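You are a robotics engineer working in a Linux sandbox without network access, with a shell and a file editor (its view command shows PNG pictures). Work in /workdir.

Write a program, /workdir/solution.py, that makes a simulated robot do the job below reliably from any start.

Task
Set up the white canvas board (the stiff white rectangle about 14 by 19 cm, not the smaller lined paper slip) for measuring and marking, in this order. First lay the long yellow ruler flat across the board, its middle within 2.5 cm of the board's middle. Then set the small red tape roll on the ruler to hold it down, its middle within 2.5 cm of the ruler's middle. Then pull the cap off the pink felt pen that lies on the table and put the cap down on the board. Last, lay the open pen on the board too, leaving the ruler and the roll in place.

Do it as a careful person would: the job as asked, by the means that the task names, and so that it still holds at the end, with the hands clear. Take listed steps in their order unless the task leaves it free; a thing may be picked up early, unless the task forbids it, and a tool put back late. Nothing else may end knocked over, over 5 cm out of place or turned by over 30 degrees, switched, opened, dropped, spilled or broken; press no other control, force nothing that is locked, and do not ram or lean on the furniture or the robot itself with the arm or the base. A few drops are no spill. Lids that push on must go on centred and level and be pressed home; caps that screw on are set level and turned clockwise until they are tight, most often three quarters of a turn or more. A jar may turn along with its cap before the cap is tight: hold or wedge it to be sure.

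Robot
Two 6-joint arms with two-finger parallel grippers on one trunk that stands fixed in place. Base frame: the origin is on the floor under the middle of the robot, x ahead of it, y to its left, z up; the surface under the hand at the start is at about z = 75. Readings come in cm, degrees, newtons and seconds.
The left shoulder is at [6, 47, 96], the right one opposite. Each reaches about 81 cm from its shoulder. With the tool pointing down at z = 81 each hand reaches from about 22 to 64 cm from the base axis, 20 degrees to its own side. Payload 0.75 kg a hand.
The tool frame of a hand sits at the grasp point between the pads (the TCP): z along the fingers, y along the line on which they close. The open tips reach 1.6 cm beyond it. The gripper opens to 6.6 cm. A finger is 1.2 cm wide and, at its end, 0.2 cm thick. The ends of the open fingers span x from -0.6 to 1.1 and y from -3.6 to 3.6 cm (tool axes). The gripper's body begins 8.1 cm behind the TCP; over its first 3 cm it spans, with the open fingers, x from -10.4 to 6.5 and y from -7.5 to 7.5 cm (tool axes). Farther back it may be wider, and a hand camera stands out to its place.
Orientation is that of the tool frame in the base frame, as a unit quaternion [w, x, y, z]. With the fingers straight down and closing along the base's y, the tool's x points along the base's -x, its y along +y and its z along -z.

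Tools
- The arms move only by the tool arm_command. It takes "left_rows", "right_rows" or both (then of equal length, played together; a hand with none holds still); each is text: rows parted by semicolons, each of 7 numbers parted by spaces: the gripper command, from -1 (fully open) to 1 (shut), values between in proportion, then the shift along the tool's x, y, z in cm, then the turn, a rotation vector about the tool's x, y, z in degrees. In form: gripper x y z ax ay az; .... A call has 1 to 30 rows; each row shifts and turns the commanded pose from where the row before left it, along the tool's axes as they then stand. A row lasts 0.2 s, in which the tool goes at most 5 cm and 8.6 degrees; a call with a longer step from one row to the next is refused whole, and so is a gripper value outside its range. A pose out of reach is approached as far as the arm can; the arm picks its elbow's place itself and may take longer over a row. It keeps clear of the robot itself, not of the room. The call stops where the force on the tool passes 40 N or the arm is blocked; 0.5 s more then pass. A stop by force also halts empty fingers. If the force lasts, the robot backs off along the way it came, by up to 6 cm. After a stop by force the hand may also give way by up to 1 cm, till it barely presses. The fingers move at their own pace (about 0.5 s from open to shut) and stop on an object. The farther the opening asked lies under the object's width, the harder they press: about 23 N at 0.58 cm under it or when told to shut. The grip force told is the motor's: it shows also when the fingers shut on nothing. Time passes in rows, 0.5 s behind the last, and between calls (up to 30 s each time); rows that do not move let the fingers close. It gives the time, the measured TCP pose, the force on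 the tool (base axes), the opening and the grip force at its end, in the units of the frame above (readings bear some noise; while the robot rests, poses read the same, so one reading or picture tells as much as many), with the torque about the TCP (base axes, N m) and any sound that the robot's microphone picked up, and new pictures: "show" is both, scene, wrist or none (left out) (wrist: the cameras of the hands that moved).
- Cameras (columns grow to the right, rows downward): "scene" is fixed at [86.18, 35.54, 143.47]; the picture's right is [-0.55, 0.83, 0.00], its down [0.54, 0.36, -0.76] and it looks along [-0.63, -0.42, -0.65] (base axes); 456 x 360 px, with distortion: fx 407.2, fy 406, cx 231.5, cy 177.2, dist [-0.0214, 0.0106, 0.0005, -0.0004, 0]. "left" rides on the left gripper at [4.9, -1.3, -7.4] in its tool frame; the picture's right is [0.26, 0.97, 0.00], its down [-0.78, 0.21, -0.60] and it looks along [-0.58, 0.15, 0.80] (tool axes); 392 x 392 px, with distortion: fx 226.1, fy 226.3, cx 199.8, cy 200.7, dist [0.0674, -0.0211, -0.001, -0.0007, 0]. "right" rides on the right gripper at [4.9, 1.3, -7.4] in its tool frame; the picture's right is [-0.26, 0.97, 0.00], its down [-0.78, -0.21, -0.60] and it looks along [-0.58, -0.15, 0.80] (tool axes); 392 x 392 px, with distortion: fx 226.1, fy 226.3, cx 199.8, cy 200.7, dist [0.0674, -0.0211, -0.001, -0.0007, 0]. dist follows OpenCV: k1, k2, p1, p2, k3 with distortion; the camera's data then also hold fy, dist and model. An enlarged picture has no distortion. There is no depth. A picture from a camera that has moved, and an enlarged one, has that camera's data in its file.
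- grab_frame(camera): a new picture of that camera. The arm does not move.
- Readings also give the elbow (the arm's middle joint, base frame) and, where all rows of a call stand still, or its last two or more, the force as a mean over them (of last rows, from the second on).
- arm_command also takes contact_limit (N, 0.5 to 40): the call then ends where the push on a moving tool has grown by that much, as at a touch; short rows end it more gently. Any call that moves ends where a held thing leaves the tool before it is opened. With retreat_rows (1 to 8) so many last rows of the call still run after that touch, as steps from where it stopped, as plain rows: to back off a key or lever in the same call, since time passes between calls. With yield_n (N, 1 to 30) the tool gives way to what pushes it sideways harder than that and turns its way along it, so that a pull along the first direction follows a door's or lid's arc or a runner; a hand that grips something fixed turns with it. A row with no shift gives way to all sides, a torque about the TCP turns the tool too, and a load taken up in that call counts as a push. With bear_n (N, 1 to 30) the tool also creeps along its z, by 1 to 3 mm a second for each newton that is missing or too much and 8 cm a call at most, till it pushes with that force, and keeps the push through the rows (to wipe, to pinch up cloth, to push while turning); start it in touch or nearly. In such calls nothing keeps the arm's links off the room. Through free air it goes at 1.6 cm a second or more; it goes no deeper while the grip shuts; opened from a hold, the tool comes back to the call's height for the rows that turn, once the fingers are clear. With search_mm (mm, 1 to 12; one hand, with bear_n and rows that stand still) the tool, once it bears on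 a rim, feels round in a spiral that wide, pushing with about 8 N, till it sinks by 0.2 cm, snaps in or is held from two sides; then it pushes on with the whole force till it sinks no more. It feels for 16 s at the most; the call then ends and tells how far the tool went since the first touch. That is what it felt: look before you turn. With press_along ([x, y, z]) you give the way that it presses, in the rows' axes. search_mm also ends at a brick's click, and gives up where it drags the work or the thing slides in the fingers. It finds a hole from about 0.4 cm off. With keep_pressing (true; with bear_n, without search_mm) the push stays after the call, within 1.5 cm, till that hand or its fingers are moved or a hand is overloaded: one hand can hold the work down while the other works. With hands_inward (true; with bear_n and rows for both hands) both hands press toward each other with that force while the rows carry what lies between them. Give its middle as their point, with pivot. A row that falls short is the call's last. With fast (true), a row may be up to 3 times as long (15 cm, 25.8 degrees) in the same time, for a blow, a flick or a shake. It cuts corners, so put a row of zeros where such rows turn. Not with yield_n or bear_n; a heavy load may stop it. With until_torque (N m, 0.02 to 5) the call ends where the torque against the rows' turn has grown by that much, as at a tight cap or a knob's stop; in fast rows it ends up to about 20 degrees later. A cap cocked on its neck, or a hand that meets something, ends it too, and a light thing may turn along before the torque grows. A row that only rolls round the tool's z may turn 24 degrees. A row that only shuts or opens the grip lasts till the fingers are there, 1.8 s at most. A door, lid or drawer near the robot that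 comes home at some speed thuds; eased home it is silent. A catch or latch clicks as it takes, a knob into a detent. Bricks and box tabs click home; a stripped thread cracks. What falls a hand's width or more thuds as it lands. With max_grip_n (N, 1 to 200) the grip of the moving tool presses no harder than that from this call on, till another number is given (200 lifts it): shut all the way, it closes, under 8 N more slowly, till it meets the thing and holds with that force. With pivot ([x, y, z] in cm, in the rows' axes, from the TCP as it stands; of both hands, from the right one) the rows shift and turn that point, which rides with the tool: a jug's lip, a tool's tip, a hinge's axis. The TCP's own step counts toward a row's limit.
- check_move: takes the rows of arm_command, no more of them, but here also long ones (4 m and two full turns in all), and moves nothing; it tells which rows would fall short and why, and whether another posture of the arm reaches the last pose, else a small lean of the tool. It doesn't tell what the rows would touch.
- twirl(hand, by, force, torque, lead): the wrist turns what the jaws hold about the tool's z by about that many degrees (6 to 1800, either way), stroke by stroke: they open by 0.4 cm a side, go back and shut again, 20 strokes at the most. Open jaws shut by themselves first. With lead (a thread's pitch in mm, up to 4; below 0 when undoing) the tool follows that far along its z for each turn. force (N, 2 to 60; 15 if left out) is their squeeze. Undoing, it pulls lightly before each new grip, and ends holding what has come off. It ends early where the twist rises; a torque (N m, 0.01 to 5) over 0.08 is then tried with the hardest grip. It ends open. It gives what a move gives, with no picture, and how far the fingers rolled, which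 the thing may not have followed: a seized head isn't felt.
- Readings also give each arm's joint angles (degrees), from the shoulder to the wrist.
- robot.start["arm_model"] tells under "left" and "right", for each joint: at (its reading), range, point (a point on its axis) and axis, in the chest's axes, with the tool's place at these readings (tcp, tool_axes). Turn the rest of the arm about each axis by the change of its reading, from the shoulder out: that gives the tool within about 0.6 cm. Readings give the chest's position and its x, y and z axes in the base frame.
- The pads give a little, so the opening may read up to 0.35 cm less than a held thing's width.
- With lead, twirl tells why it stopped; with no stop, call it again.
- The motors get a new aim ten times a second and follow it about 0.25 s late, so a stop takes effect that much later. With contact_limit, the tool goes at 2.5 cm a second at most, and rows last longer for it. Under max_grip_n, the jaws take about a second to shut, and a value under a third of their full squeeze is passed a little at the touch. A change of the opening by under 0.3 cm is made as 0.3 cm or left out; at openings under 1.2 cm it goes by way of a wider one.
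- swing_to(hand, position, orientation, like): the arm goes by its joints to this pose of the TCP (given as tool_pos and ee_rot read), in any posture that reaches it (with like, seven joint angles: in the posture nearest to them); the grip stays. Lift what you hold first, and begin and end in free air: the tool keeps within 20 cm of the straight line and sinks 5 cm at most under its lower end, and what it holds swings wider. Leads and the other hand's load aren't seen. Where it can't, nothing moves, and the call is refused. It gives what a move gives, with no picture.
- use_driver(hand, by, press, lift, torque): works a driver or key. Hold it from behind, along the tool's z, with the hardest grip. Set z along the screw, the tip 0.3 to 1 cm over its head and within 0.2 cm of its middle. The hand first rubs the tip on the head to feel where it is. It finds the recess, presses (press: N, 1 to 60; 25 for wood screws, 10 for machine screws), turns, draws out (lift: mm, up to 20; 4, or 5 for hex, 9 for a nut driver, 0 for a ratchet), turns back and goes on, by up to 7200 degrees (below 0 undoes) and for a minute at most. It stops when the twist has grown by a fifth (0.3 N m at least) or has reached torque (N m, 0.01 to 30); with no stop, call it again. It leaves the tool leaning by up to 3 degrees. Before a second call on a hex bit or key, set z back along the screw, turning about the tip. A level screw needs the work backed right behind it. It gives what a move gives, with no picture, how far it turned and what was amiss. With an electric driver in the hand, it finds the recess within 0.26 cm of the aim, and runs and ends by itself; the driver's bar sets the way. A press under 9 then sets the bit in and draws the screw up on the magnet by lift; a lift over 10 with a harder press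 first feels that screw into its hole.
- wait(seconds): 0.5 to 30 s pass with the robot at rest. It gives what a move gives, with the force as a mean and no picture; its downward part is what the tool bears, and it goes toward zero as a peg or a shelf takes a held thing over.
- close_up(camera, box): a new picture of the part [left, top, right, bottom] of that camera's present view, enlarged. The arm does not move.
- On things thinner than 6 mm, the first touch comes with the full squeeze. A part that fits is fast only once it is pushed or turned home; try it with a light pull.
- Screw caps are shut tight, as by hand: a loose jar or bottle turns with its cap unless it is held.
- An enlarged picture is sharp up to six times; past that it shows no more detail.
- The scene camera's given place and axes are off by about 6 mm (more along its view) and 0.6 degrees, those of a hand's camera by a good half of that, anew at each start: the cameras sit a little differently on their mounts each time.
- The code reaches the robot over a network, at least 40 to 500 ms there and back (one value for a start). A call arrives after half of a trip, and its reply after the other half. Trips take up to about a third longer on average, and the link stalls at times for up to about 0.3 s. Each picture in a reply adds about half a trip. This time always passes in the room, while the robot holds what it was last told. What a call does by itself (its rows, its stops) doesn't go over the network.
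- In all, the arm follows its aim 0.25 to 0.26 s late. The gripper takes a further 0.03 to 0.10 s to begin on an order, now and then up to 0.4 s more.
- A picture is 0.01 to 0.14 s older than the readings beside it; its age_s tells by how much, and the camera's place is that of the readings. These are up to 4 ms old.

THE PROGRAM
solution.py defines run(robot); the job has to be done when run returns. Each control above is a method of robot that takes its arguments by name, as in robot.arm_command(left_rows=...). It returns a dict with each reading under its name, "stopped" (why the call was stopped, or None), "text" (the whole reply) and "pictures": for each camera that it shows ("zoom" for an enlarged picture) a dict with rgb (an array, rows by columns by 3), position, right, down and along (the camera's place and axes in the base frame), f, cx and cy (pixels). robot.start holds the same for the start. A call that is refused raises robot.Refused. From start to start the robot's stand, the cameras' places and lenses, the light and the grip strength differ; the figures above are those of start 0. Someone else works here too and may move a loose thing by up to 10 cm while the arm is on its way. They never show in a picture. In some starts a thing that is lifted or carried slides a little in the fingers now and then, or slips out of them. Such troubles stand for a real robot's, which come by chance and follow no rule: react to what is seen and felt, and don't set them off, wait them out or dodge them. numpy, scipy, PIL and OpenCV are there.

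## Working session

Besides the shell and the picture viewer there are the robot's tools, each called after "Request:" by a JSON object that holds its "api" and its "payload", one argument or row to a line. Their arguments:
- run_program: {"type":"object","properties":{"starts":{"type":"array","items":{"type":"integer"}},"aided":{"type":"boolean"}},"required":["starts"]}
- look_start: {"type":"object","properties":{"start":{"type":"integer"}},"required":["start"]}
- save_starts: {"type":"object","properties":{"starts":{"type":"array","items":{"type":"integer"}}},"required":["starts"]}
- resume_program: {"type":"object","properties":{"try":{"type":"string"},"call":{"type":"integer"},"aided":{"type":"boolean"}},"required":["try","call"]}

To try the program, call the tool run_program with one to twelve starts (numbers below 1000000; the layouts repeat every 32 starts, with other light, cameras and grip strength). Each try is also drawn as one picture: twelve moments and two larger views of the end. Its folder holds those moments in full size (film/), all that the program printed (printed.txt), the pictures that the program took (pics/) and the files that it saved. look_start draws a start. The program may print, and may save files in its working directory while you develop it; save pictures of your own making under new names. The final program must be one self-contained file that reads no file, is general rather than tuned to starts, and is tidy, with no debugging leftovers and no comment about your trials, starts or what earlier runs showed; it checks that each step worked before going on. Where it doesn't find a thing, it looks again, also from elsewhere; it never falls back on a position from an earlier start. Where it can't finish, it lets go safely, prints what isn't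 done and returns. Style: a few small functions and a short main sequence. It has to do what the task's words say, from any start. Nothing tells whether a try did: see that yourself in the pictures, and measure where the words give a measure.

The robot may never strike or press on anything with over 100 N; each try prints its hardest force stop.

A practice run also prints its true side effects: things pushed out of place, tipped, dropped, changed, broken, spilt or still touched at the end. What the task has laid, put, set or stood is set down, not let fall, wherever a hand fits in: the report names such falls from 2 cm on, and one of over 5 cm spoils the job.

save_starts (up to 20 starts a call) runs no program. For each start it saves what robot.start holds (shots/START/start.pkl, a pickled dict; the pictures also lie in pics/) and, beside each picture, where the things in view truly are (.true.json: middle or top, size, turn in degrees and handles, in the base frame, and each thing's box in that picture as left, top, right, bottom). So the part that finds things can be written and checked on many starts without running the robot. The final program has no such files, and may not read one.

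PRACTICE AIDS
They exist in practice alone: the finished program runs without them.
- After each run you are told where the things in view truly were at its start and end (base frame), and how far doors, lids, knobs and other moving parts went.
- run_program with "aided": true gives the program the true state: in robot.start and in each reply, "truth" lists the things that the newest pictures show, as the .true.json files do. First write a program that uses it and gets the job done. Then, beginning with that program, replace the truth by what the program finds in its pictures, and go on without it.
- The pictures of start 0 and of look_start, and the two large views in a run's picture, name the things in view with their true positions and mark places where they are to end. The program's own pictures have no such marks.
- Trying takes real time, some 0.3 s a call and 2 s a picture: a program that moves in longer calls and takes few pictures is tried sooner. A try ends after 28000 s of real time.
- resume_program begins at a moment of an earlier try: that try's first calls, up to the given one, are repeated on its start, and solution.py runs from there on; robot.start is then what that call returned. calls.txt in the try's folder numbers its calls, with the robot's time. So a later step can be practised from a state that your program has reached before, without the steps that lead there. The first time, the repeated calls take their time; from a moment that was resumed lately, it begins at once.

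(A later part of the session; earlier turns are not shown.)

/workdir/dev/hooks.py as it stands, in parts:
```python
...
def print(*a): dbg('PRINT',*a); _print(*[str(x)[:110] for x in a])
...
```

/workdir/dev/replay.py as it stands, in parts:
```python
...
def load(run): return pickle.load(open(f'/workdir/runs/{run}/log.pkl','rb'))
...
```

```bash
cd /workdir && cat dev/p3_arm.py dev/p4_desk.py
```

```text
# ---------------------------------------------------------------- moving

def shadow(eye, place):
    """How much of the table a hand at this place hides from a camera at eye."""
    rays = np.array(list(product(range(20, 61, 4), range(-40, 33, 4), [TABLE]))) - eye
    rays /= np.linalg.norm(rays, axis=1, keepdims=True)
    return sum((np.linalg.norm(np.cross(rays, place + up * UP - eye), axis=1) < 8).sum() for up in (0, 10, 20))


class Arm:
    """One arm, moved in the scene camera's frame in spite of its joints' friction and offsets."""

    def __init__(self, robot, side, grain):
        self.robot, self.side, self.grain = robot, side, grain
        model = robot.start["arm_model"][side]
        joints = np.array([model["point"][k] for k in (1, 3, 5)] + [model["tcp"]])
        self.shoulder = joints[0] + robot.start["chest position"]
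        self.upper, self.fore, self.hand = np.linalg.norm(np.diff(joints, axis=0), axis=1) + [0, 0, TIP]
        self.take_in(robot.start)
        self.aim = self.read                          # the pose last commanded
        self.way = np.zeros(6)                        # the side of its friction band on which each joint stands
        self.sag = np.zeros(6)                        # how far each joint trails its command, friction apart
        self.opening = WIDE                           # the opening last commanded
        self.fixes = []                               # (joint angles, error of the readings, its covariance)
        self.fingers, self.fingers_score = np.zeros(3), 0.0
        eye = View(robot.start["pictures"][side])
        self.mount = (eye.place - self.read[0]) @ self.read[1], self.read[1].T @ eye.axes
        self.rest = min((np.array([x, 0.98 * self.shoulder[1], 114.0]) for x in (33, 20, 46)),
                        key=partial(shadow, robot.start["pictures"]["scene"]["position"]))

    def take_in(self, reply):
        axes = Rotation.from_quat(np.roll(reply[f"{self.side}_ee_rot"], -1)).as_matrix()
        self.read = np.array(reply[f"{self.side}_tool_pos"]) + TIP * axes[:, 2], axes
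        self.width, self.push = reply[f"{self.side}_grip_width"], reply[f"{self.side}_ft_force"][2]

    def pose_at(self, q):
        upper = about_z(q[0]) @ about_y(q[1])
        fore = upper @ about_y(q[2])
        axes = fore @ about_z(q[3]) @ about_y(q[4]) @ about_z(q[5])
        return self.shoulder + self.upper * upper[:, 2] + self.fore * fore[:, 2] + self.hand * axes[:, 2], axes

    def joints_at(self, place, axes):
        wrist = place - self.hand * axes[:, 2] - self.shoulder
        elbow = np.arccos(np.clip((wrist @ wrist - self.upper ** 2 - self.fore ** 2) / (2 * self.upper * self.fore), -1, 1))
        shoulder = bearing([wrist[2], np.hypot(*wrist[:2])]) - bearing(
            [self.upper + self.fore * np.cos(elbow), self.fore * np.sin(elbow)])
        rest = (about_z(bearing(wrist)) @ about_y(shoulder + np.degrees(elbow))).T @ axes
        return np.array([bearing(wrist), shoulder, np.degrees(elbow), bearing(rest[:, 2]),
                         np.degrees(np.arccos(np.clip(rest[2, 2], -1, 1))), bearing([-rest[2, 0], rest[2, 1]])])

    def strain(self, place, axes):
        """How near a pose is to the arm's limits: 0 at ease, infinite out of reach."""
        q = self.joints_at(place, axes)
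        slack = np.array([q[1] - 70, 55 - q[2], q[2] - 145, abs(q[3]) - 70, 30 - q[4], q[4] - 100, abs(q[5]) - 120])
        slack = np.maximum(slack / [8, 25, 15, 45, 17, 20, 40], 0)
        return (slack ** 2).sum() + (q[5] / 400) ** 2 if slack.max() < 1 else np.inf

    def error_causes(self, q):
        """How offsets of the joints, the hand's mount and the scene camera show in the hand's pose."""
        place, axes = self.pose_at(q)
        moves = [np.r_[p - place, turn_of(a @ axes.T)] for p, a in map(self.pose_at, q + np.eye(6))]
        tilts = [np.r_[np.radians(np.cross(e, place - [40, 0, TABLE])), e] for e in np.eye(3)]
        return np.array([2 * m for m in moves] + tilts + list(np.eye(6)[:3]) + list(0.4 * np.c_[axes.T, np.zeros((3, 3))])).T

    def error_at(self, q):
        """The shift and turn from the readings to the truth, from the fixes so far."""
        if not self.fixes:
            return np.zeros(6)
        angles, errors, spreads = zip(*self.fixes[-20:])
        angles = np.array(angles + (q,))
        causes = np.vstack([self.error_causes(a) for a in angles])
        apart = (((angles[:, None] - angles) / [15, 15, 15, 40, 40, 40]) ** 2).sum(2)
        joint = causes @ causes.T + np.kron(np.exp(-apart / 2), np.diag([0.2] * 3 + [0.6] * 3) ** 2)
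        for k, spread in enumerate(spreads):
            joint[6 * k:6 * k + 6, 6 * k:6 * k + 6] += spread + np.diag([0.04] * 3 + [0.2] * 3) ** 2 * (len(spreads) - k)
        return joint[-6:, :-6] @ np.linalg.solve(joint[:-6, :-6], np.ravel(errors))

    def pose(self):
        """The fingertips' true place and axes."""
        error = self.error_at(self.joints_at(*self.read))
        axes = turned(error[3:]) @ self.read[1]
        return self.read[0] + error[:3] + axes @ self.fingers, axes

    def reading_for(self, place, axes):
        reading = place, axes
        for _ in range(2):
            error = self.error_at(self.joints_at(*reading))
            reading = place - axes @ self.fingers - error[:3], turned(-error[3:]) @ axes
        return reading

    def look(self):
        """Take a picture and fix the hand's true pose from it, if it can be; gives the view."""
        raw = View(self.robot.close_up(camera=self.side, box=[56, 0, 344, 288])["pictures"]["zoom"])
        axes = raw.axes @ self.mount[1].T
        place = raw.place - axes @ self.mount[0]
        if self.width > WIDE - 0.1:
            local = raw.moved(self.mount[0] + TIP * UP - raw.place, turn_of(axes.T))
            offset, score = finger_offset(local, self.width)
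            if score > self.fingers_score:
                self.fingers, self.fingers_score = offset, score
        q = self.joints_at(place, axes)
        error = self.error_at(q)
        view = raw.moved(error[:3] + (turned(error[3:]) - np.eye(3)) @ (raw.place - place), error[3:])
        fits = [self.grain.locate(view, 1)] if self.fixes else []
        if not fits or fits[0][1] < 0.45:
            fits.append(self.grain.locate(view, 4.5))
        best, likeness, spread = max(fits, key=lambda fit: fit[1])
        if likeness < 0.35 + 0.04 * np.linalg.norm(best.place - view.place) * bool(self.fixes):
            return view
        view, spread = best, spread * max(1, 0.5 / likeness) ** 6
        turn = view.axes @ raw.axes.T
        lever = turn @ (place - raw.place)
        carry = np.eye(6)
        carry[:3, 3:] = np.radians(np.cross(np.eye(3), lever)).T
        self.fixes.append((q, np.r_[view.place + lever - place, turn_of(turn)], carry @ spread @ carry.T))
        return view

    def rows(self, poses):
        """Rows that lead the commanded pose through these poses."""
        rows, (place, axes) = [], self.aim
        for next_place, next_axes in poses:
            shift = (next_place - TIP * next_axes[:, 2] - place + TIP * axes[:, 2]) @ axes
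            row = np.r_[1 - 2 * self.opening / WIDE, shift, turn_of(axes.T @ next_axes)]
            rows.append(" ".join(f"{value:.4f}" for value in row))
            place, axes = next_place, next_axes
        return rows

    def send(self, rows):
        """Run rows; raises Trouble if the call is stopped or falls short."""
        reply = self.robot.arm_command(**{f"{self.side}_rows": "; ".join(rows)})
        self.take_in(reply)
        if reply["stopped"] or "out of reach" in reply["text"]:
            self.aim, self.way, self.sag = self.read, np.zeros(6), np.zeros(6)
            raise Trouble(f"the {self.side} hand {reply['stopped'] or 'fell short'}")

    def play(self, poses):
        """Command these poses, one a row."""
        for first in range(0, len(poses), 30):
            part = poses[first:first + 30]
            self.send(self.rows(part))
            self.aim = part[-1]

    def line(self, start, end, pace):
        """Poses from start to end, eased in and out, turning the way the wrist can."""
        yaws, rests = [], []
        for place, axes in (start, end):
            waist = self.joints_at(place, axes)[0]
            yaws.append(waist + wrap(yaw_of(axes) - waist))
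            rests.append(about_z(-yaws[-1]) @ axes)
        step, turn, tilt = end[0] - start[0], yaws[1] - yaws[0], turn_of(rests[1] @ rests[0].T)
        count = 2 + int(1.5 * max(np.linalg.norm(step), (abs(turn) + np.linalg.norm(tilt)) / 2.5) / pace)
        return [(start[0] + s * step, about_z(yaws[0] + s * turn) @ turned(s * tilt) @ rests[0])
                for s in (1 - np.cos(np.linspace(0, np.pi, count + 1)[1:])) / 2]

    def move(self, place, axes, pace=2.5, free=True):
        """Go straight to this true pose, by at most pace (cm) a row, leading each joint by its friction."""
        last, poses = self.joints_at(*self.read), []
        for reading in self.line(self.read, self.reading_for(place, axes), pace):
            q = self.joints_at(*reading)
            self.way, last = np.clip(self.way + wrap(q - last) / 0.1, -1, 1), q
            band = [0.15, 0.8 + 0.3 * np.sin(np.radians(q[1])) ** 2, 0.35, 0.15, 0.2, 0.12]
            poses.append(self.pose_at(q + self.sag + band * self.way))
        self.play(poses + poses[-1:])
        if free:
            self.sag += 0.6 * np.clip(wrap(last - self.joints_at(*self.read)), -1.5, 1.5)

    def shift(self, step, pace=1.0, free=True):
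        place, axes = self.pose()
        self.move(place + step, axes, pace, free)

    def lower(self, place, axes):
        """Come down on this true pose, feel on for a touch and rest without pressing; gives the height that is left."""
        for _ in range(3):
            self.move(place + 0.8 * UP, axes, 1.0)
            if np.linalg.norm((self.pose()[0] - place)[:2]) < 0.35:
                break
        self.move(place, axes, 0.4, free=False)
        for _ in range(5):
            if self.push > 11 or self.pose()[0][2] < place[2] - 0.6:
                break
            self.play([(self.aim[0] - 0.25 * UP, self.aim[1])] * 2)
        self.way = np.zeros(6)
        self.play([self.pose_at(self.joints_at(*self.read) + self.sag)] * 2)
        return self.pose()[0][2] - place[2]

    def set_opening(self, *openings):
        """Command these openings, one a row, and give the fingers time."""
        self.opening = openings[-1]
        self.send([f"{1 - 2 * width / WIDE:.4f} 0 0 0 0 0 0" for width in openings + openings[-1:] * 2])

    def park(self):
        """Rise, go out of the scene camera's way and open."""
        place = self.pose()[0]
        if place[2] < TABLE + HIGH - 2:
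            self.shift((TABLE + HIGH - place[2]) * UP, 1.5, free=False)
        if np.linalg.norm(place - self.rest) > 5:
            self.move(self.rest, attitude(0, 0))
        if self.opening < WIDE:
            self.set_opening(WIDE)

    def can_follow(self, *poses):
        """Whether the way through these true poses is within the arm's limits and clear of the robot itself."""
        poses = [(place - [0.6, 0, 0.6], axes) for place, axes in poses]
        stops = [self.read] + [self.reading_for(*pose) for pose in poses] + poses[-1:]
        route = [pose for start, end in zip(stops, stops[1:]) for pose in self.line(start, end, 20)]
        if min(self.joints_at(*pose)[4] for pose in route) < 11:
            return False
        rows = self.rows(route[::-(len(route) // 31 + 1)][::-1])
        return "every row is in reach" in self.robot.check_move(**{f"{self.side}_rows": "; ".join(rows)})["text"]


# ---------------------------------------------------------------- what lies where

class Desk:
    """The two arms and the things on the table, as last seen."""
    STEP = 0.25
    CELLS = grid((12.0, -52.0), (232, 400), STEP)

    def __init__(self, robot):
        self.robot, self.grain = robot, GrainMap()
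        self.left, self.right = self.arms = [Arm(robot, side, self.grain) for side in ("left", "right")]
        self.eye = View(robot.start["pictures"]["scene"])
        self.spots, self.hints = {}, {}               # where things lie, and where to look first for lost ones
        self.edges = self.clutter = None
        self.held = {}                                # for each arm that holds a thing: its kind and the grip
        self.misses = []                              # the poses of grips that came to nothing
        self.pulled = False                           # whether the cap has been pulled at

    def scene_views(self, places, most):
        """Close-ups of the scene camera that cover these places on the table."""
        size = np.array(self.eye.rgb.shape[1::-1])
        pixels = self.eye.pixels(np.c_[places, np.full(len(places), TABLE)])
        box = np.rint(size * np.clip((np.ptp(pixels, axis=0) / size).max() + 0.04, 0.2, 0.385))
        corners = np.array(list(product(*np.linspace(0, size - box, 40).astype(int).T)))
        inside = ((pixels > corners[:, None] + 2) & (pixels < corners[:, None] + box - 2)).all(2)
        views = []
        while len(views) < most and inside.sum(1).max() > 0.01 * len(places):
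            counts = inside.sum(1)
            ties = np.flatnonzero(counts == counts.max())
            best = ties[np.linalg.norm(corners[ties] - corners[ties].mean(0), axis=1).argmin()]
            part = [int(value) for value in np.r_[corners[best], corners[best] + box]]
            views.append(View(self.robot.close_up(camera="scene", box=part)["pictures"]["zoom"]))
            inside &= ~inside[best]
        return views

    def views_of(self, kind, spot):
        return self.scene_views(np.vstack([spot.footprint(kind) + shift for shift in product((-2, 2), repeat=2)]), 2)

    def support(self, xy, kind):
        """The height of what bears a thing of this kind with its middle at this place."""
        bases = {BOARD: (), RULER: (BOARD,)}.get(kind, (BOARD, RULER))
        return max([TABLE] + [self.spots[base].floor + base.height for base in bases
                              if base in self.spots and self.spots[base].gap(base, xy) < 0])

    def find(self, kind, cameras, guess, reach, swing, clear=CLEAR):
        """Look for a thing around a guess and note where it lies; tells whether it was seen."""
        cameras = [views for views in cameras if views]
        spot = match(kind, cameras, guess, reach, swing, 0.25)[0]
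        spot = spot._replace(floor=self.support(spot.xy, kind))
        spot, edge, sight = match(kind, cameras, spot, 1.2, min(swing, 60 / kind.length), 0.08)
        if edge < clear or sight < IN_SIGHT:
            return False
        self.spots[kind] = spot
        return True

    def whereabouts(self, kind):
        """Guesses and reaches for a thing. Many things are pale and thin, so the pen is sought by its cap."""
        guesses = [(self.hints[kind], 12)] if kind in self.hints else []
        if kind is not PEN:
            return guesses + [(ANYWHERE, 42)]
        guesses, others = (guesses, (BOARD, CAP)) if self.pulled else ([], (CAP,))
        return guesses + [(self.spots[other], 8) for other in others if other in self.spots]

    def survey(self):
        """With the arms out of the way, find the things in sight and map whatever else lies about."""
        views = self.scene_views(self.CELLS[24:216:8, 16:368:8].reshape(-1, 2), 8)
        for view in views:
            self.grain.add(view)
        self.hints, self.spots = {**self.hints, **self.spots}, {}
        for kind in (BOARD, RULER, ROLL, CAP, PEN):
            for guess, reach in self.whereabouts(kind):
                spot = match(kind, [views], guess, reach, 90, 0.25)[0]
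                self.hints.setdefault(kind, spot)
                if self.find(kind, [self.views_of(kind, spot)], spot, 1.5, 20):
                    break
        tops = [view.top(view.without_dark(blur(np.log(view.rgb[..., 1] + 20), 1.5), 3), self.CELLS, TABLE)
                for view in views]
        slope = merged([np.hypot(*np.gradient(top, self.STEP)) for top in tops])
        self.edges = (slope > 0.4) | widen(~widen(np.isfinite(slope), 7), 7)
        self.map_clutter()

    def map_clutter(self):
        """Note the distance from each cell to the nearest edge that is no part of the known things."""
        for kind, spot in self.spots.items():
            self.edges &= spot.gap(kind, self.CELLS) > 0.9 + kind.height
        self.clutter = self.STEP * cv2.distanceTransform((~self.edges).astype(np.uint8), cv2.DIST_L2, 3)

    def seek(self, kind):
        """Look for a thing with the hands' cameras, where it is likely, then all over; tells if it was seen."""
        places = [guess.xy for guess, _ in self.whereabouts(kind)]
        for xy in places + [np.array([x, y]) for y in (-32, -12, 10, 30) for x in (28, 46)]:
            arm = self.left if xy[1] > 0 else self.right
            pose = min(((np.r_[xy - 0.3 * lean * heading(0), TABLE + 16], attitude(0, lean)) for lean in (0, 15, 30)),
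                       key=lambda pose: arm.strain(*pose))
            if arm.strain(*pose) < np.inf and arm.can_follow(pose):
                arm.move(*pose)
                view = arm.look()
                arm.park()
                if self.find(kind, [[view]], ANYWHERE._replace(xy=xy), 20, 90):
                    self.map_clutter()
                    return True
        return False

    def check(self, kind, arm):
        """Look at a thing again from where this hand is; gives how far it lies from where it was thought."""
        guess = self.spots[kind]
        cameras = [[arm.look()], self.views_of(kind, guess)]
        clear = CLEAR - 0.15 * (arm in self.held)     # a held thing hides some of the outline
        if not self.find(kind, cameras, guess, 4, 10 if kind.length > 10 else 0, clear):
            raise Trouble(f"the {kind.name} is not where it was")
        return np.linalg.norm(self.spots[kind].xy - guess.xy)

    def joined_to(self, kind):
        """What comes along with a thing: the pen and its cap while the cap is on."""
        if kind not in (PEN, CAP) or PEN not in self.spots or CAP not in self.spots:
            return ()
        along, across = np.abs(self.spots[PEN].local(self.spots[CAP].xy))
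        return (PEN, CAP) if abs(along - CAP_AT) < 1.4 and across < 0.7 else ()

    def clearance(self, places):
        """The distances from these places to the clutter."""
        cells = np.clip(np.rint((places - self.CELLS[0, 0]) / self.STEP), 0, np.array(self.clutter.shape) - 1)
        return self.clutter[tuple(cells.astype(int).T)] + 0.3

    def room(self, places, floor, *ignored, rise=0.0):
        """The least distance from these places, at a rise over floor, to anything that stands higher than floor."""
        things = [(spot.gap(kind, places), spot.floor + kind.height) for kind, spot in self.spots.items() if kind not in ignored]
        things.append((self.clearance(places), TABLE + 1.5))
        return min(np.maximum(gaps, floor + rise - top).min() for gaps, top in things if top > floor + 0.05)
```

```bash
cd /workdir && cat dev/p5_job.py dev/hooks.py dev/sum.sh
```

```text
# ---------------------------------------------------------------- choosing grips and places

def hand_outline(opening):
    """Outer points of the fingers and the gripper's body, in tool axes from the fingertips."""
    half = [(0.2 + side * (0.8 + 0.25 * back), opening / 2 + 0.35 * back, -back) for back in (0, 2, 4, 7) for side in (1, -1)]
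    half += [(6.5, 2.0, -9.0), (6.5, 2.0, -11.5), (3.0, 7.5, -9.7), (-3.0, 7.5, -9.7), (-7.0, 4.0, -9.7), (-10.4, 2.5, -9.7)]
    return np.array([(x, side * y, z) for x, y, z in half for side in (1, -1)])


class Grip(namedtuple("Grip", "arm shift turn lean")):
    """How a hand holds a thing: how far along it, turned from its length by how much, and its lean."""

    def pose(self, spot, lift=0.0):
        height = spot.floor + 0.55 * abs(np.sin(np.radians(self.lean))) + lift
        return np.r_[spot.point(self.shift), height], attitude(spot.yaw + self.turn, self.lean)

    def descent(self, spot, lift=HIGH):
        return self.pose(spot, lift), self.pose(spot)


def any_grips(desk, kind):
    shifts = np.arange(-6, 7, 1.5) if kind.length > 10 else [0.0]
    turns = range(0, 360, 20) if kind is ROLL else (0, 180)
    return [Grip(*choice) for choice in product(desk.arms, shifts, turns, (-20, 0, 10, 20, 30))
            if abs(choice[1]) < kind.length / 3]


def crowding(room, wanted):
    return 8 * np.maximum(0.0, 1 - room / wanted) ** 2


def awkwardness(desk, kind, grip, spot):
    """How ill this grip suits a thing at this spot: the arm's strain, want of room for the hand, earlier misses."""
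    cost = sum(grip.arm.strain(*pose) for pose in grip.descent(spot))
    if cost == np.inf:
        return cost
    place, axes = grip.pose(spot)
    hand = place + hand_outline(kind.width + 2 * GAP) @ axes.T
    cost += crowding(desk.room(hand[:, :2], spot.floor, kind, *desk.joined_to(kind), rise=hand[:, 2] - spot.floor), 1.2)
    cost += 6 * sum(np.linalg.norm(place - p) < 3 and np.linalg.norm(turn_of(axes.T @ a)) < 9 for p, a in desk.misses)
    clearance = desk.clearance(hand[:, :2])
    for height, weight in ((4.5, 0.7), (9.0, 0.15)):
        cost += weight * crowding(clearance[hand[:, 2] < TABLE + height].min(), 3.0)
    return cost


def best_goal(desk, kind, grip, goals):
    """The cost and the spot of the goal that suits this grip best. Goals are (cost, spot) pairs."""
    start = grip.arm.joints_at(*grip.pose(desk.spots[kind]))
    best = np.inf, None
    for cost, goal in sorted(goals, key=lambda pair: pair[0]):
        if cost < best[0]:
            end = grip.arm.joints_at(*grip.pose(goal))
            twist = abs(end[3] + end[5] - start[3] - start[5])
            cost += awkwardness(desk, kind, grip, goal) + (twist / 200) ** 2
            best = min(best, (cost, goal), key=lambda pair: pair[0])
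    return best


def goal_in_reach(desk, kind, grip, goals, via=()):
    """The best goal that the arm can get to by way of these poses, or None."""
    for _ in range(12):
        goal = best_goal(desk, kind, grip, goals)[1]
        if goal is None or grip.arm.can_follow(*via, *grip.descent(goal, CARRY)):
            return goal
        goals = [(cost, spot) for cost, spot in goals
                 if spot.xy[0] > goal.xy[0] + 0.5 or abs(wrap(spot.yaw - goal.yaw)) > 40]
    return None


def best_grip(desk, kind, grips, goals):
    """The grip with which a thing is best brought to one of the goals, or None."""
    spot, plans = desk.spots[kind], []
    for grip in grips:
        cost = awkwardness(desk, kind, grip, spot) + (grip.shift / 7) ** 2 + (grip.lean / 45) ** 2
        if cost < np.inf:
            plans.append((cost + best_goal(desk, kind, grip, goals)[0], grip))
    for cost, grip in sorted(plans, key=lambda plan: plan[0])[:20]:
        down = grip.descent(spot)
        if cost < np.inf and grip.arm.can_follow(*down) and goal_in_reach(desk, kind, grip, goals, down):
            return grip
    return None


def free_goals(desk, kind, spots, wanted):
    """Those of the spots that have room for the thing, each with its cost."""
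    rooms = (desk.room(spot.footprint(kind), spot.floor, kind, *desk.joined_to(kind)) for spot in spots)
    return [(crowding(room, wanted), spot) for room, spot in zip(rooms, spots) if room > 0]


def nearby_goals(desk, kind, xs, ys):
    """Free spots on the table, shifted by so much from where the thing lies."""
    start = desk.spots[kind]
    goals = free_goals(desk, kind, [Spot(start.xy + shift, start.yaw, TABLE) for shift in product(xs, ys)], 3.0)
    return [(cost + np.linalg.norm(spot.xy - start.xy) / 10, spot) for cost, spot in goals]


def ruler_goals(desk):
    board = desk.spots[BOARD]
    goals = []
    for shift, turn, flip in product((0, -0.6, 0.6), (0, -8, 8, -16, 16, -30, 30), (0, 180)):
        spot = Spot(board.point(shift), board.yaw + turn + flip, TABLE + BOARD.height)
        cost = crowding(desk.room(spot.footprint(RULER), spot.floor, RULER), 1.5)
        goals.append((cost + 0.3 * abs(shift) + (turn / 6) ** 2, spot))
    return goals


def roll_goals(desk):
    ruler = desk.spots[RULER]
    return [(0.0, Spot(ruler.xy, yaw, ruler.floor + RULER.height)) for yaw in range(-90, 91, 30)]


def board_goals(desk, kind, alongs, turns):
    """Spots on the bare board with room from its edges and from all that is on it."""
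    board, goals = desk.spots[BOARD], []
    for along, across, side, turn in product(alongs, np.arange(2.6, 5.6, 0.3), (1, -1), turns):
        spot = Spot(board.point(along, side * across), board.yaw + turn, TABLE + BOARD.height)
        places = spot.footprint(kind)
        room = min(desk.room(places, spot.floor, kind), -board.gap(BOARD, places).max())
        if room > 0:
            goals.append((crowding(room, 2.0), spot))
    return goals


def pen_goals(desk):
    turns = [flip + turn for flip in (0, 180) for turn in (0, -4, 4, -8, 8, -15, 15)]
    return board_goals(desk, PEN, (-1.0, -0.5, 0.0, 0.5, 1.0), turns)


def cap_goals(desk):
    """Spots for the cap, each with the added cost of what it leaves for the pen beyond the ruler."""
    goals = board_goals(desk, CAP, (-6.4, -5.2, -4.0, 4.0, 5.2, 6.4), range(0, 360, 15))
    places = np.reshape([spot.footprint(CAP) for _, spot in goals], (len(goals), len(outline(CAP)[0]), 2))
    rest = np.full(len(goals), 20.0)
    for cost, pen in pen_goals(desk):
        if pen.xy[0] > desk.spots[RULER].xy[0] and pen_grip(desk).arm.strain(*pen_grip(desk).pose(pen)) < 2:
            fingers = np.linalg.norm(places - pen.point(pen_grip(desk).shift), axis=2).min(1)
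            rest = np.minimum(rest, cost + crowding(pen.gap(PEN, places).min(1), 2.0) + crowding(fingers, 5.0))
    return [(cost + more, spot) for (cost, spot), more in zip(goals, rest)]


def pen_grip(desk):
    return Grip(desk.right, -4.8, 0, 35)


def cap_grip(desk):
    return Grip(desk.left, 0.2, 180, 35)


def meeting_cost(desk, pen):
    """How ill a spot of the shut pen suits the right hand holding it while the left pulls at its cap."""
    cost = awkwardness(desk, PEN, pen_grip(desk), pen)
    for pull, lift in ((0, 0), (PULL / 2, 1), (PULL, 1)):
        if cost < np.inf:
            cost += awkwardness(desk, CAP, cap_grip(desk), Spot(pen.point(CAP_AT + pull), pen.yaw, pen.floor + lift))
    return cost


def meeting_goals(desk):
    spots = [Spot(np.array([x, y], float), yaw, TABLE)
             for x, y, yaw in product(range(28, 50, 2), range(-22, 0, 2), (75, 90, 105, 120))]
    return [(cost + meeting_cost(desk, spot), spot) for cost, spot in free_goals(desk, PEN, spots, 3.0)]


# ---------------------------------------------------------------- handling

def make_sure_held(arm, kind):
    if not kind.width - 0.55 < arm.width < kind.width + 0.4:
        raise Trouble(f"the {kind.name} is not in the {arm.side} hand")


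def approach(desk, kind, grip, opening):
    """Come to just over a thing with this opening, looking twice on the way down."""
    arm = grip.arm
    arm.move(*grip.pose(desk.spots[kind], HIGH))
    for lift in (7.5, 3.0):
        arm.move(*grip.pose(desk.spots[kind], lift), 1.5)
        if desk.check(kind, arm) > 2.5:
            raise Trouble(f"the {kind.name} has been moved")
        if not arm.can_follow(grip.pose(desk.spots[kind])):
            raise Trouble(f"the {arm.side} hand can't get down to the {kind.name} this way")
        if arm.opening != opening:
            arm.set_opening(opening)
    if not arm.fixes:
        raise Trouble(f"the {arm.side} hand's true place is not known")


def take(desk, kind, grip):
    """Grip a thing where it lies."""
    arm = grip.arm
    desk.misses.append(grip.pose(desk.spots[kind]))
    approach(desk, kind, grip, kind.width + 2 * GAP)
    if arm.lower(*grip.pose(desk.spots[kind])) > 0.6:
        raise Trouble(f"something is in the way beside the {kind.name}")
    arm.set_opening(kind.width + GAP, kind.width + 0.3, 0)
    make_sure_held(arm, kind)
    desk.misses.pop()
    desk.held[arm] = kind, grip


def carry(desk, kind, grip, base, goals):
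    """Carry a held thing low to the best of the goals on base (None: the table) and rest it there."""
    arm = grip.arm
    arm.shift((desk.spots[kind].floor + CARRY + 0.3 - arm.pose()[0][2]) * UP, 0.7)
    for _ in range(3):
        goal = goal_in_reach(desk, kind, grip, goals(desk))
        if goal is None:
            break
        make_sure_held(arm, kind)
        arm.move(*grip.pose(goal._replace(floor=TABLE), CARRY), 2.0)
        if base is None:
            arm.look()
        if (base is None or desk.check(base, arm) < 0.6) and arm.can_follow(grip.pose(goal)):
            make_sure_held(arm, kind)
            arm.lower(*grip.pose(goal))
            desk.spots[kind] = goal
            return
    raise Trouble(f"there is no place for the {kind.name}")


def rise(arm):
    arm.shift(1.5 * UP, 0.5, free=False)
    arm.shift(6 * UP)


def release(desk, arm):
    """Open the fingers a little and rise."""
    desk.held.pop(arm, None)
    arm.set_opening(*np.minimum(arm.width + np.array([0.0, 0.5, 1.0, 1.6]), WIDE))
    rise(arm)


def bring(desk, kind, base, goals):
    """Pick a thing up, put it at one of the goals and let go; one too near the trunk is only drawn out."""
    grip = best_grip(desk, kind, any_grips(desk, kind), goals(desk))
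    if grip is None and kind is RULER:
        return draw_out(desk)
    if grip is None:
        raise Trouble(f"no hand reaches the {kind.name}")
    if base is not None:      # the hand finds its true pose over the goal best while it is still empty
        grip.arm.move(*grip.pose(best_goal(desk, kind, grip, goals(desk))[1], HIGH))
        grip.arm.look()
    take(desk, kind, grip)
    carry(desk, kind, grip, base, goals)
    release(desk, grip.arm)


def draw_out(desk):
    """Slide the ruler away from the trunk with the fingertips resting on it."""
    goals = nearby_goals(desk, RULER, [max(30 - desk.spots[RULER].xy[0], 3)], range(-9, 10, 3))
    grip = best_grip(desk, RULER, [Grip(*choice) for choice in product(desk.arms, [0], (90, 270), (-20, -35))], goals)
    if grip is None:
        raise Trouble("no hand reaches the ruler")
    approach(desk, RULER, grip, 4.0)
    left = grip.arm.lower(*grip.pose(desk.spots[RULER], RULER.height))
    for spot in (desk.spots[RULER], best_goal(desk, RULER, grip, goals)[1]):
        grip.arm.move(*grip.pose(spot, RULER.height + left - 0.35), 0.5, free=False)
    rise(grip.arm)


def clear_hands(desk):
    """Set down whatever the hands still hold and take them out of the way."""
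    for arm, (kind, grip) in desk.held.items():
        place, axes = arm.pose()
        spot = Spot(place[:2], yaw_of(axes) - grip.turn, desk.support(place[:2], kind))
        desk.spots[kind] = spot = spot._replace(xy=spot.point(-grip.shift))
        if arm.width > kind.width / 2:
            with suppress(Trouble):
                arm.lower(*grip.pose(spot))
    for arm in desk.arms:
        with suppress(Trouble):
            if arm.opening == 0:
                release(desk, arm)
        arm.park()


# ---------------------------------------------------------------- the job

def off_middle(desk, kind, base):
    return np.linalg.norm(desk.spots[kind].xy - desk.spots[base].xy)


def roll_is_on(desk, spot):
    """Whether the roll lies on the ruler's outline at this spot."""
    return ROLL in desk.spots and spot.gap(RULER, desk.spots[ROLL].xy) < ROLL.width / 2


def ruler_is_laid(desk):
    return off_middle(desk, RULER, BOARD) < (2.1 if roll_is_on(desk, desk.spots[RULER]) else 1.4)


def lay_ruler(desk):
    board = desk.spots[BOARD]
    if roll_is_on(desk, desk.spots[RULER]) or roll_is_on(desk, board):
        goals = nearby_goals(desk, ROLL, range(-15, 16, 3), range(-24, 25, 3))
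        bring(desk, ROLL, None, lambda desk: [(cost, spot) for cost, spot in goals if board.gap(RULER, spot.xy) > 5])
    else:
        bring(desk, RULER, BOARD, ruler_goals)


def is_on_board(kind, desk):
    board, ruler, spot = (desk.spots[k] for k in (BOARD, RULER, kind))
    places = spot.footprint(kind)
    return (board.gap(BOARD, spot.xy) < -0.4 and board.gap(BOARD, places).max() < kind.length / 6
            and ruler.gap(RULER, places).min() > -0.5)


def is_at_good_goal(spot, goals):
    least = min([cost for cost, _ in goals] + [50])
    return any(cost < least + 3 and np.linalg.norm(goal.xy - spot.xy) < 1.5 and abs(wrap(goal.yaw - spot.yaw)) < 8
               for cost, goal in goals)


def uncap(desk):
    """Lay the pen where both hands reach it, or, if it lies so, pull the cap off and put both on the board."""
    if not desk.joined_to(PEN):
        raise Trouble("the pen is not seen clearly")
    hold, pull = pen_grip(desk), cap_grip(desk)
    pen = desk.spots[PEN]
    desk.spots[PEN] = pen._replace(yaw=pen.yaw + 180 * (pen.local(desk.spots[CAP].xy)[0] < 0))
    goals = meeting_goals(desk)
    if not is_at_good_goal(desk.spots[PEN], goals):
        return bring(desk, PEN, None, lambda desk: goals)
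    take(desk, PEN, hold)
    pen = desk.spots[PEN]
    desk.spots[CAP] = pen._replace(xy=pen.point(CAP_AT))
    take(desk, CAP, pull)
    for grip in (hold, pull):
        grip.arm.shift(1.0 * UP, 0.5, free=False)
    desk.pulled = True
    pull.arm.shift(PULL * np.r_[heading(pen.yaw), 0], 1.0, free=False)
    hold.arm.set_opening(0)
    make_sure_held(hold.arm, PEN)
    carry(desk, CAP, pull, BOARD, cap_goals)
    release(desk, pull.arm)
    desk.check(CAP, pull.arm)
    pull.arm.park()
    if is_on_board(CAP, desk):
        carry(desk, PEN, hold, BOARD, pen_goals)
        release(desk, hold.arm)


Step = namedtuple("Step", "words things is_done do")
STEPS = (
    Step("lay the ruler across the board", (BOARD, RULER, ROLL), ruler_is_laid, lay_ruler),
    Step("set the roll on the ruler", (), lambda desk: off_middle(desk, ROLL, RULER) < 1.4,
         lambda desk: bring(desk, ROLL, RULER, roll_goals)),
    Step("pull the cap off", (CAP, PEN), lambda desk: desk.pulled and not desk.joined_to(PEN), uncap),
    Step("put the cap on the board", (), partial(is_on_board, CAP), lambda desk: bring(desk, CAP, BOARD, cap_goals)),
    Step("lay the pen on the board", (), partial(is_on_board, PEN), lambda desk: bring(desk, PEN, BOARD, pen_goals)))


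def open_steps(desk):
    """Clear the hands, look at the table and give the steps from the first that is not seen to be done."""
    clear_hands(desk)
    desk.survey()
    for index, step in enumerate(STEPS):
        if not all(kind in desk.spots or desk.seek(kind) for kind in step.things) or not step.is_done(desk):
            return STEPS[index:]
    return ()


def run(robot):
    desk, steps = Desk(robot), STEPS
    for _ in range(ROUNDS):
        try:
            steps = open_steps(desk)
            if not steps:
                return
            missing = [kind.name for kind in steps[0].things if kind not in desk.spots]
            if missing:
                raise Trouble(f"the {missing[0]} is nowhere to be seen")
            steps[0].do(desk)
        except (Trouble, robot.Refused) as trouble:
            print(trouble)
    with suppress(Trouble, robot.Refused):
        steps = open_steps(desk)
    for step in steps:
        print("not done:", step.words)

# ================= development wrapper
import pickle as _pk, time as _tm, traceback as _tb
np.set_printoptions(precision=2,suppress=True,linewidth=220)
_OUT=[];_LOG=[]
def dbg(*a): _OUT.append(' '.join(str(x) for x in a))
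def _truth(names=('ruler','canvas board','paper tape roll','felt pen','felt pen cap')):
    for _,_,r in _LOG[::-1]:
        if 'truth' in r:
            return {t['name']:t for t in r['truth'] if t['name'] in names and not (t['centre'][1]<-42 and t['centre'][2]>80)}
    return {}
class _Spy:
    def __init__(s,robot): s._r=robot; s.start=robot.start; s.Refused=robot.Refused; _LOG.append(('start',{},robot.start))
    def __getattr__(s,n):
        def f(**k):
            r=getattr(s._r,n)(**k); _LOG.append((n,k,r))
            if n=='check_move' and 'every row is in reach' not in r['text']: dbg('   cm',r['text'][28:120].replace('\n',' '))
            return r
        return f
def _F(h):
    for _,_,r in _LOG[::-1]:
        if h+'_ft_force' in r: return np.array(r[h+'_ft_force']),r[h+'_gripper_force']
def _near(s): return ' '.join(f"{k}{t['centre']}y{t['yaw']:.0f}t{t['tilt']}" for k,t in _truth().items() if np.linalg.norm(np.array(t['centre'])-s.pose()[0])<11 and k!='canvas board')
def _n(): return f'#{len(_LOG)-1}'
_move=Arm.move
def _m(s,p,R,pace=2.5,free=True):
    try: _move(s,p,R,pace,free)
    finally:
        n,nR=s.pose(); dbg(_n(),s.side[0],'move',p.round(1),'err',n-p,turn_of(nR@R.T).round(1),'F',_F(s.side)[0].round(),'w',s.width,_near(s) if s.opening==0 else '')
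Arm.move=_m
_lower=Arm.lower
def _lo(s,p,R):
    h=_lower(s,p,R); dbg(_n(),s.side[0],'LOWERED',s.pose()[0]-p,'Fz',[r[s.side+'_ft_force'][2] for n,k,r in _LOG[-4:] if n=='arm_command']); return h
Arm.lower=_lo
_LK=[]
_loc=GrainMap.locate
def _lc(s,v,d):
    r=_loc(s,v,d); _LK.append(round(float(r[1]),2)); return r
GrainMap.locate=_lc
_look=Arm.look
def _l(s):
    _LK.clear(); b=s.pose(); n=len(s.fixes); v=_look(s); a=s.pose(); ok=len(s.fixes)>n
    dbg(_n(),s.side[0],'LOOK',ok,'like',_LK,'chg',a[0]-b[0],turn_of(a[1]@b[1].T).round(1),'fing',s.fingers)
    _LOG[-1][2]['view']=(v.place,v.axes,ok)
    return v
Arm.look=_l
_so=Arm.set_opening
def _s(s,*o):
    try: _so(s,*o)
    finally: dbg(_n(),s.side[0],'open %.1f'%o[-1],'w',s.width,'grip',_F(s.side)[1],'F',_F(s.side)[0].round(),'at',s.pose()[0],_near(s))
Arm.set_opening=_s
_match=match
def match(kind,cameras,guess,reach,swing,step):
    r=_match(kind,cameras,guess,reach,swing,step)
    if step<0.2: dbg(_n(),'  see',kind.name,r[0].xy,'yaw %.1f floor %.1f edge %.2f sight %.2f'%(r[0].yaw,r[0].floor,r[1],r[2])); _LOG[-1][2].setdefault('seen',[]).append((kind.name,tuple(r[0]),r[1],r[2]))
    return r
_app=approach
def approach(desk,kind,grip,o): dbg('TAKE',kind.name,grip.arm.side,[float(x) for x in grip[1:]]); return _app(desk,kind,grip,o)
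_os=open_steps
def open_steps(desk):
    r=_os(desk); dbg(_n(),'STEP',r[0].words if r else 'ALL DONE','t %.0f'%[x[2]['time'] for x in _LOG if 'time' in x[2]][-1],'|',' '.join(f"{k}{t['centre']}y{t['yaw']:.0f}t{t['tilt']}" for k,t in _truth().items())); return r
_seek=Desk.seek
def _sk(s,k): dbg('SEEK',k.name); return _seek(s,k)
Desk.seek=_sk
_print=print
def print(*a): dbg('PRINT',*a); _print(*[str(x)[:110] for x in a])
_run=run
def run(robot):
    try: _run(_Spy(robot))
    except Exception: dbg(_tb.format_exc()); _print(_tb.format_exc()[-400:])
    dbg('cpu %.0f'%_tm.process_time())
    open('out.txt','w').write('\n'.join(_OUT)+'\n'); _pk.dump(_LOG,open('log.pkl','wb'))
# summary of runs
cd /workdir/runs
for d in $1*; do python3 - "$d" <<'P'
import re,sys
d=sys.argv[1]; t=open(d+'/out.txt').read(); out=[]
for l in t.split('\n'):
    if ' STEP ' in l: out.append('\n  '+l.split()[0]+' '+' '.join(l.split(' t ')[0].split()[2:5]))
    elif l.startswith('TAKE'): w=l.split(None,3); out.append(f"{w[1]}:{w[2][0]}{[round(x) for x in eval(w[3])]}".replace(' ',''))
    elif l.startswith(('PRINT','SEEK')): out.append('!'+l[:70])
    elif 'LOWERED' in l:
        m=re.search(r'LOWERED \[(.*?)\] Fz \[(.*?)\]',l); out.append(f"v{float(m.group(1).split()[2]):+.2f}/{max(eval(m.group(2))):.0f}")
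    elif 'Traceback' in l: out.append('CRASH')
lk=[max(eval(m)) for m in re.findall(r'like (\[.*?\])',t)]
print(d,'looks',len(lk),'rej',t.count('LOOK False'),'med',sorted(lk)[len(lk)//2],re.findall('cpu .*',t),' '.join(out).replace('\n  ',' | '))
P
done
```

```bash
cd /workdir && ls runs | tail -16 && grep -n -A26 -m1 "SEEK" runs/016_start127/out.txt | cut -c1-200 && python3 - <<'P'
import pickle
L=pickle.load(open('runs/016_start127/log.pkl','rb'))
for n,k,r in L:
    if n=='close_up' and k['camera']!='scene':
        print(r['pictures']['zoom']['rgb'].shape, r['pictures']['zoom']['f']); break
P
```

```text
012_start7
012_start8
015_start101
015_start105
015_start109
015_start122
015_start133
015_start7
016_start110
016_start115
016_start116
016_start117
016_start122
016_start127
016_start134
016_start29
48:SEEK ruler
49-#61 r move [ 24.  -25.1  91. ] err [0.1  0.12 0.13] [ 0.1 -0.4  0.2] F [ 1. -0.  8.] w 6.59 
50-#62 r LOOK True like [0.62] chg [ 0.18 -0.3  -0.08] [-0.4  1.  -0.2] fing [ 0.18 -0.43 -0.02]
51-#63 r move [ 33.  -46.1 114. ] err [-0.06 -0.06 -0.21] [ 0.4 -0.2 -0.1] F [-10.   0. -11.] w 6.59 
52-#63   see ruler [ 19.37 -33.39] yaw 88.3 floor 75.0 edge 0.91 sight 0.47
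53-#66 r move [35.5 -4.  91. ] err [-0.07  0.09 -0.34] [-0.7 -0.5  0.2] F [ -8. -17.  -2.] w 6.59 
54-#67 r LOOK True like [0.59] chg [-0.26 -0.27 -0.09] [-0.2 -0.  -0.3] fing [ 0.18 -0.43 -0.02]
55-#69 r move [ 33.  -46.1 114. ] err [0.15 0.04 0.14] [ 0.8 -0.3  0.1] F [-10.   1. -11.] w 6.59 
56-#69   see ruler [ 49.58 -14.08] yaw -83.3 floor 75.0 edge 0.58 sight 0.66
57-#71 r move [ 28. -32.  91.] err [-0.14 -0.12  0.19] [-0.  -0.2  0.2] F [ 2. -1.  8.] w 6.59 
58-#72 r LOOK True like [0.58] chg [ 0.02  0.19 -0.03] [0.2 0.3 0. ] fing [ 0.18 -0.43 -0.02]
59-#73 r move [ 33.  -46.1 114. ] err [ 0.12 -0.12  0.05] [ 0.1 -0.2  0.2] F [-10.   1. -11.] w 6.59 
60-#73   see ruler [ 42.95 -23.81] yaw 3.8 floor 75.0 edge 0.44 sight 0.74
61-#75 r move [ 46. -32.  91.] err [-0.09  0.46 -0.24] [-0.2  0.4  0.5] F [-12.  -5.  -0.] w 6.59 
62-#76 r LOOK True like [0.57] chg [-0.1   0.25 -0.04] [0.4 0.3 0. ] fing [ 0.18 -0.43 -0.02]
63-#77 r move [ 33.  -46.1 114. ] err [-0.19 -0.31 -0.19] [ 0.4 -0.5 -0.6] F [ 2.  0. -8.] w 6.59 
64-#77   see ruler [ 45.12 -24.07] yaw 0.7 floor 75.0 edge 0.42 sight 0.50
65-#79 r move [ 28. -12.  91.] err [-0.24  0.29 -0.13] [-0.7 -0.7  0.1] F [ -4. -10.   0.] w 6.59 
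66-#80 r LOOK True like [0.57] chg [ 0.03 -0.09 -0.06] [-0.1 -0.2  0. ] fing [ 0.18 -0.43 -0.02]
67-#81 r move [ 33.  -46.1 114. ] err [-0.03  0.02 -0.04] [0.7 0.1 0.2] F [ -9.   1. -11.] w 6.59 
68-#81   see ruler [48.03 -2.35] yaw -81.9 floor 75.0 edge 0.53 sight 0.50
69-#83 r move [ 41.5 -12.   91. ] err [-0.26  0.16  0.04] [-0.9 -0.1  0.6] F [ -9. -12.   0.] w 6.59 
70-#84 r LOOK True like [0.63] chg [-0.04  0.04 -0.04] [ 0.  -0.  -0.1] fing [ 0.18 -0.43 -0.02]
71-#85 r move [ 33.  -46.1 114. ] err [-0.09  0.06  0.07] [ 0.8 -0.6 -0. ] F [-10.   0. -11.] w 6.59 
72-#85   see ruler [ 56.77 -23.35] yaw 81.7 floor 75.0 edge 0.53 sight 0.66
73-#87 l move [28. 10. 91.] err [-0.24 -0.45  0.08] [ 0.  -0.8 -0.3] F [-8. 14. -2.] w 6.59 
74-#88 l LOOK True like [0.67] chg [ 0.25  0.39 -0.31] [ 2.8 -1.6 -2. ] fing [-0.14  0.06  0.84]
(392, 392, 3) 315.8
```

```bash
cd /workdir && sh dev/sum.sh 016
```

```text
016_start110 looks 23 rej 2 med 0.68 ['cpu 63']  | #12 lay the ruler ruler:r[0,270,-20] v+0.11/18  | #65 lay the ruler ruler:r[-2,0,10] v+0.12/14 v+0.25/12  | #112 set the roll roll:l[0,300,0] !PRINT the roll is not where it was  | #139 set the roll roll:l[0,280,0] v+0.11/20 v+0.23/13  | #186 pull the cap pen:r[0,0,0] v+0.10/12 v+0.12/11  | #228 pull the cap pen:r[-5,0,35] v+0.12/12 cap:l[0,180,35] v+0.12/12 v+0.03/12 v+0.49/11  | #311 ALL DONE
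016_start115 looks 31 rej 5 med 0.59 ['cpu 84']  | #13 lay the ruler ruler:r[0,0,10] !PRINT the right hand can't get down to the ruler this way  | #36 lay the ruler ruler:r[-3,0,0] v-0.09/18 v+0.21/13  | #87 set the roll roll:l[0,300,0] v-0.04/21 v+0.03/13  | #136 pull the cap pen:r[0,0,0] v-0.05/15 v-0.05/13  | #182 pull the cap pen:r[-5,0,35] v+0.04/15 cap:l[0,180,35] v-0.03/13 v-0.18/14 v-0.18/12  | #270 lay the ruler roll:l[0,340,0] v-0.14/14 v-0.08/13  | #316 lay the ruler ruler:l[0,180,0] v+0.00/13 v-0.06/15  | #366 set the roll roll:l[0,340,0] v-0.12/13 v+0.02/11  | #415 ALL DONE
016_start116 looks 18 rej 1 med 0.64 ['cpu 51']  | #13 lay the ruler ruler:r[3,180,10] v-0.05/14 v-0.12/13  | #63 set the roll roll:l[0,300,0] v-0.17/16 v+0.19/12  | #112 pull the cap pen:r[0,0,0] v+0.01/14 v-0.02/13  | #159 pull the cap pen:r[-5,0,35] v+0.06/13 cap:l[0,180,35] v-0.15/12 v-0.32/13 v+0.01/14  | #249 ALL DONE
016_start117 looks 42 rej 8 med 0.54 ['cpu 114']  | #12 lay the ruler ruler:r[4,180,0] !PRINT the right hand can't get down to the ruler this way  | #35 lay the ruler ruler:r[0,90,-20] v-0.21/13  | #89 lay the ruler ruler:r[2,180,10] v-0.34/17 !PRINT the right hand stopped in row 9 (right hand): the held thing lef  | #126 lay the ruler ruler:r[2,180,10] v-0.35/14 v-0.17/11  | #176 set the roll roll:l[0,300,0] !PRINT the roll is not where it was  | #203 set the roll roll:l[0,340,0] v-0.01/16 v-0.12/12  | #251 pull the cap pen:r[0,0,0] v-0.24/14 v-0.31/16  | #299 pull the cap pen:r[-5,0,35] v-0.15/14 cap:l[0,180,35] v-0.06/12 v-0.17/12 v+0.07/12  | #387 lay the ruler roll:l[0,60,10] v-0.01/12 v-0.01/13  | #430 lay the ruler ruler:l[2,0,0] v-0.23/14 !PRINT the left hand stopped in row 10 (left hand): the held thing left  | #468 lay the ruler ruler:l[2,0,0] v-0.28/11 v-0.20/12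  | #518 set the roll roll:l[0,60,10] v-0.12/15 v-0.04/13  | #568 ALL DONE
016_start122 looks 22 rej 8 med 0.57 ['cpu 59']  | #12 lay the ruler ruler:r[3,180,0] !PRINT the ruler is not where it was  | #39 lay the ruler ruler:r[2,180,10] v+0.13/16 v+0.27/12  | #87 set the roll roll:l[0,300,0] v+0.06/12 v+0.19/14  | #133 pull the cap pen:r[0,0,0] v-0.00/15 v+0.07/15  | #177 pull the cap pen:r[-5,0,35] v+0.07/16 cap:l[0,180,35] v+0.15/11 v+0.11/11 v+0.10/11  | #266 ALL DONE
016_start127 looks 56 rej 3 med 0.61 ['cpu 173']  | #13 lay the ruler ruler:r[0,90,-20] !PRINT the ruler is not where it was !SEEK ruler  | #101 lay the ruler !PRINT the ruler is nowhere to be seen !SEEK ruler  | #155 lay the ruler !PRINT the ruler is nowhere to be seen !SEEK ruler  | #171 lay the ruler ruler:r[0,270,-20] v-0.57/12 !PRINT the right hand stopped in row 27 (right hand): the force on the  !SEEK ruler  | #268 lay the ruler !PRINT the ruler is nowhere to be seen !SEEK ruler  | #284 lay the ruler ruler:r[0,90,-20] v-0.56/20  | #341 lay the ruler ruler:r[2,180,10] v-0.16/23 v-0.13/11  | #391 set the roll roll:l[0,320,0] v+0.04/19 v+0.06/13  | #439 pull the cap pen:r[0,0,0] v+0.21/12 v+0.16/12  | #483 pull the cap pen:r[-5,0,35] v+0.06/12 cap:l[0,180,35] v+0.06/12 v+0.01/12 v+0.00/11  | #572 ALL DONE
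016_start134 looks 19 rej 1 med 0.61 ['cpu 50']  | #12 lay the ruler ruler:r[6,180,10] v+0.06/19 v+0.20/12  | #60 set the roll roll:l[0,320,10] v+0.08/15 v+0.17/13  | #109 pull the cap pen:r[0,0,0] v-0.03/13 v-0.03/14  | #155 pull the cap pen:r[-5,0,35] v+0.11/12 cap:l[0,180,35] v+0.03/11 v-0.02/14 v+0.41/14  | #246 ALL DONE
016_start29 looks 36 rej 3 med 0.62 ['cpu 96']  | #12 lay the ruler ruler:r[3,180,10] !PRINT the right hand can't get down to the ruler this way  | #34 lay the ruler ruler:r[-4,0,0] v+0.70/6 !PRINT something is in the way beside the ruler  | #90 lay the ruler ruler:r[0,90,-20] v-0.14/16  | #145 lay the ruler ruler:r[2,180,10] v-0.09/13 v+0.02/12  | #194 set the roll roll:l[0,300,0] v+0.07/20 v-0.37/14  | #243 pull the cap pen:r[0,0,0] v-0.14/12 v-0.07/16  | #288 pull the cap pen:r[-5,0,35] v+0.02/20 cap:l[0,180,35] v+0.06/12 v+0.17/12 v+0.08/13  | #374 lay the ruler roll:l[0,340,0] v-0.01/12 v+0.02/12  | #417 lay the ruler ruler:l[3,0,0] v-0.14/12 v-0.07/11  | #466 set the roll roll:l[0,340,0] v+0.03/12 v-0.70/5  | #515 ALL DONE
```

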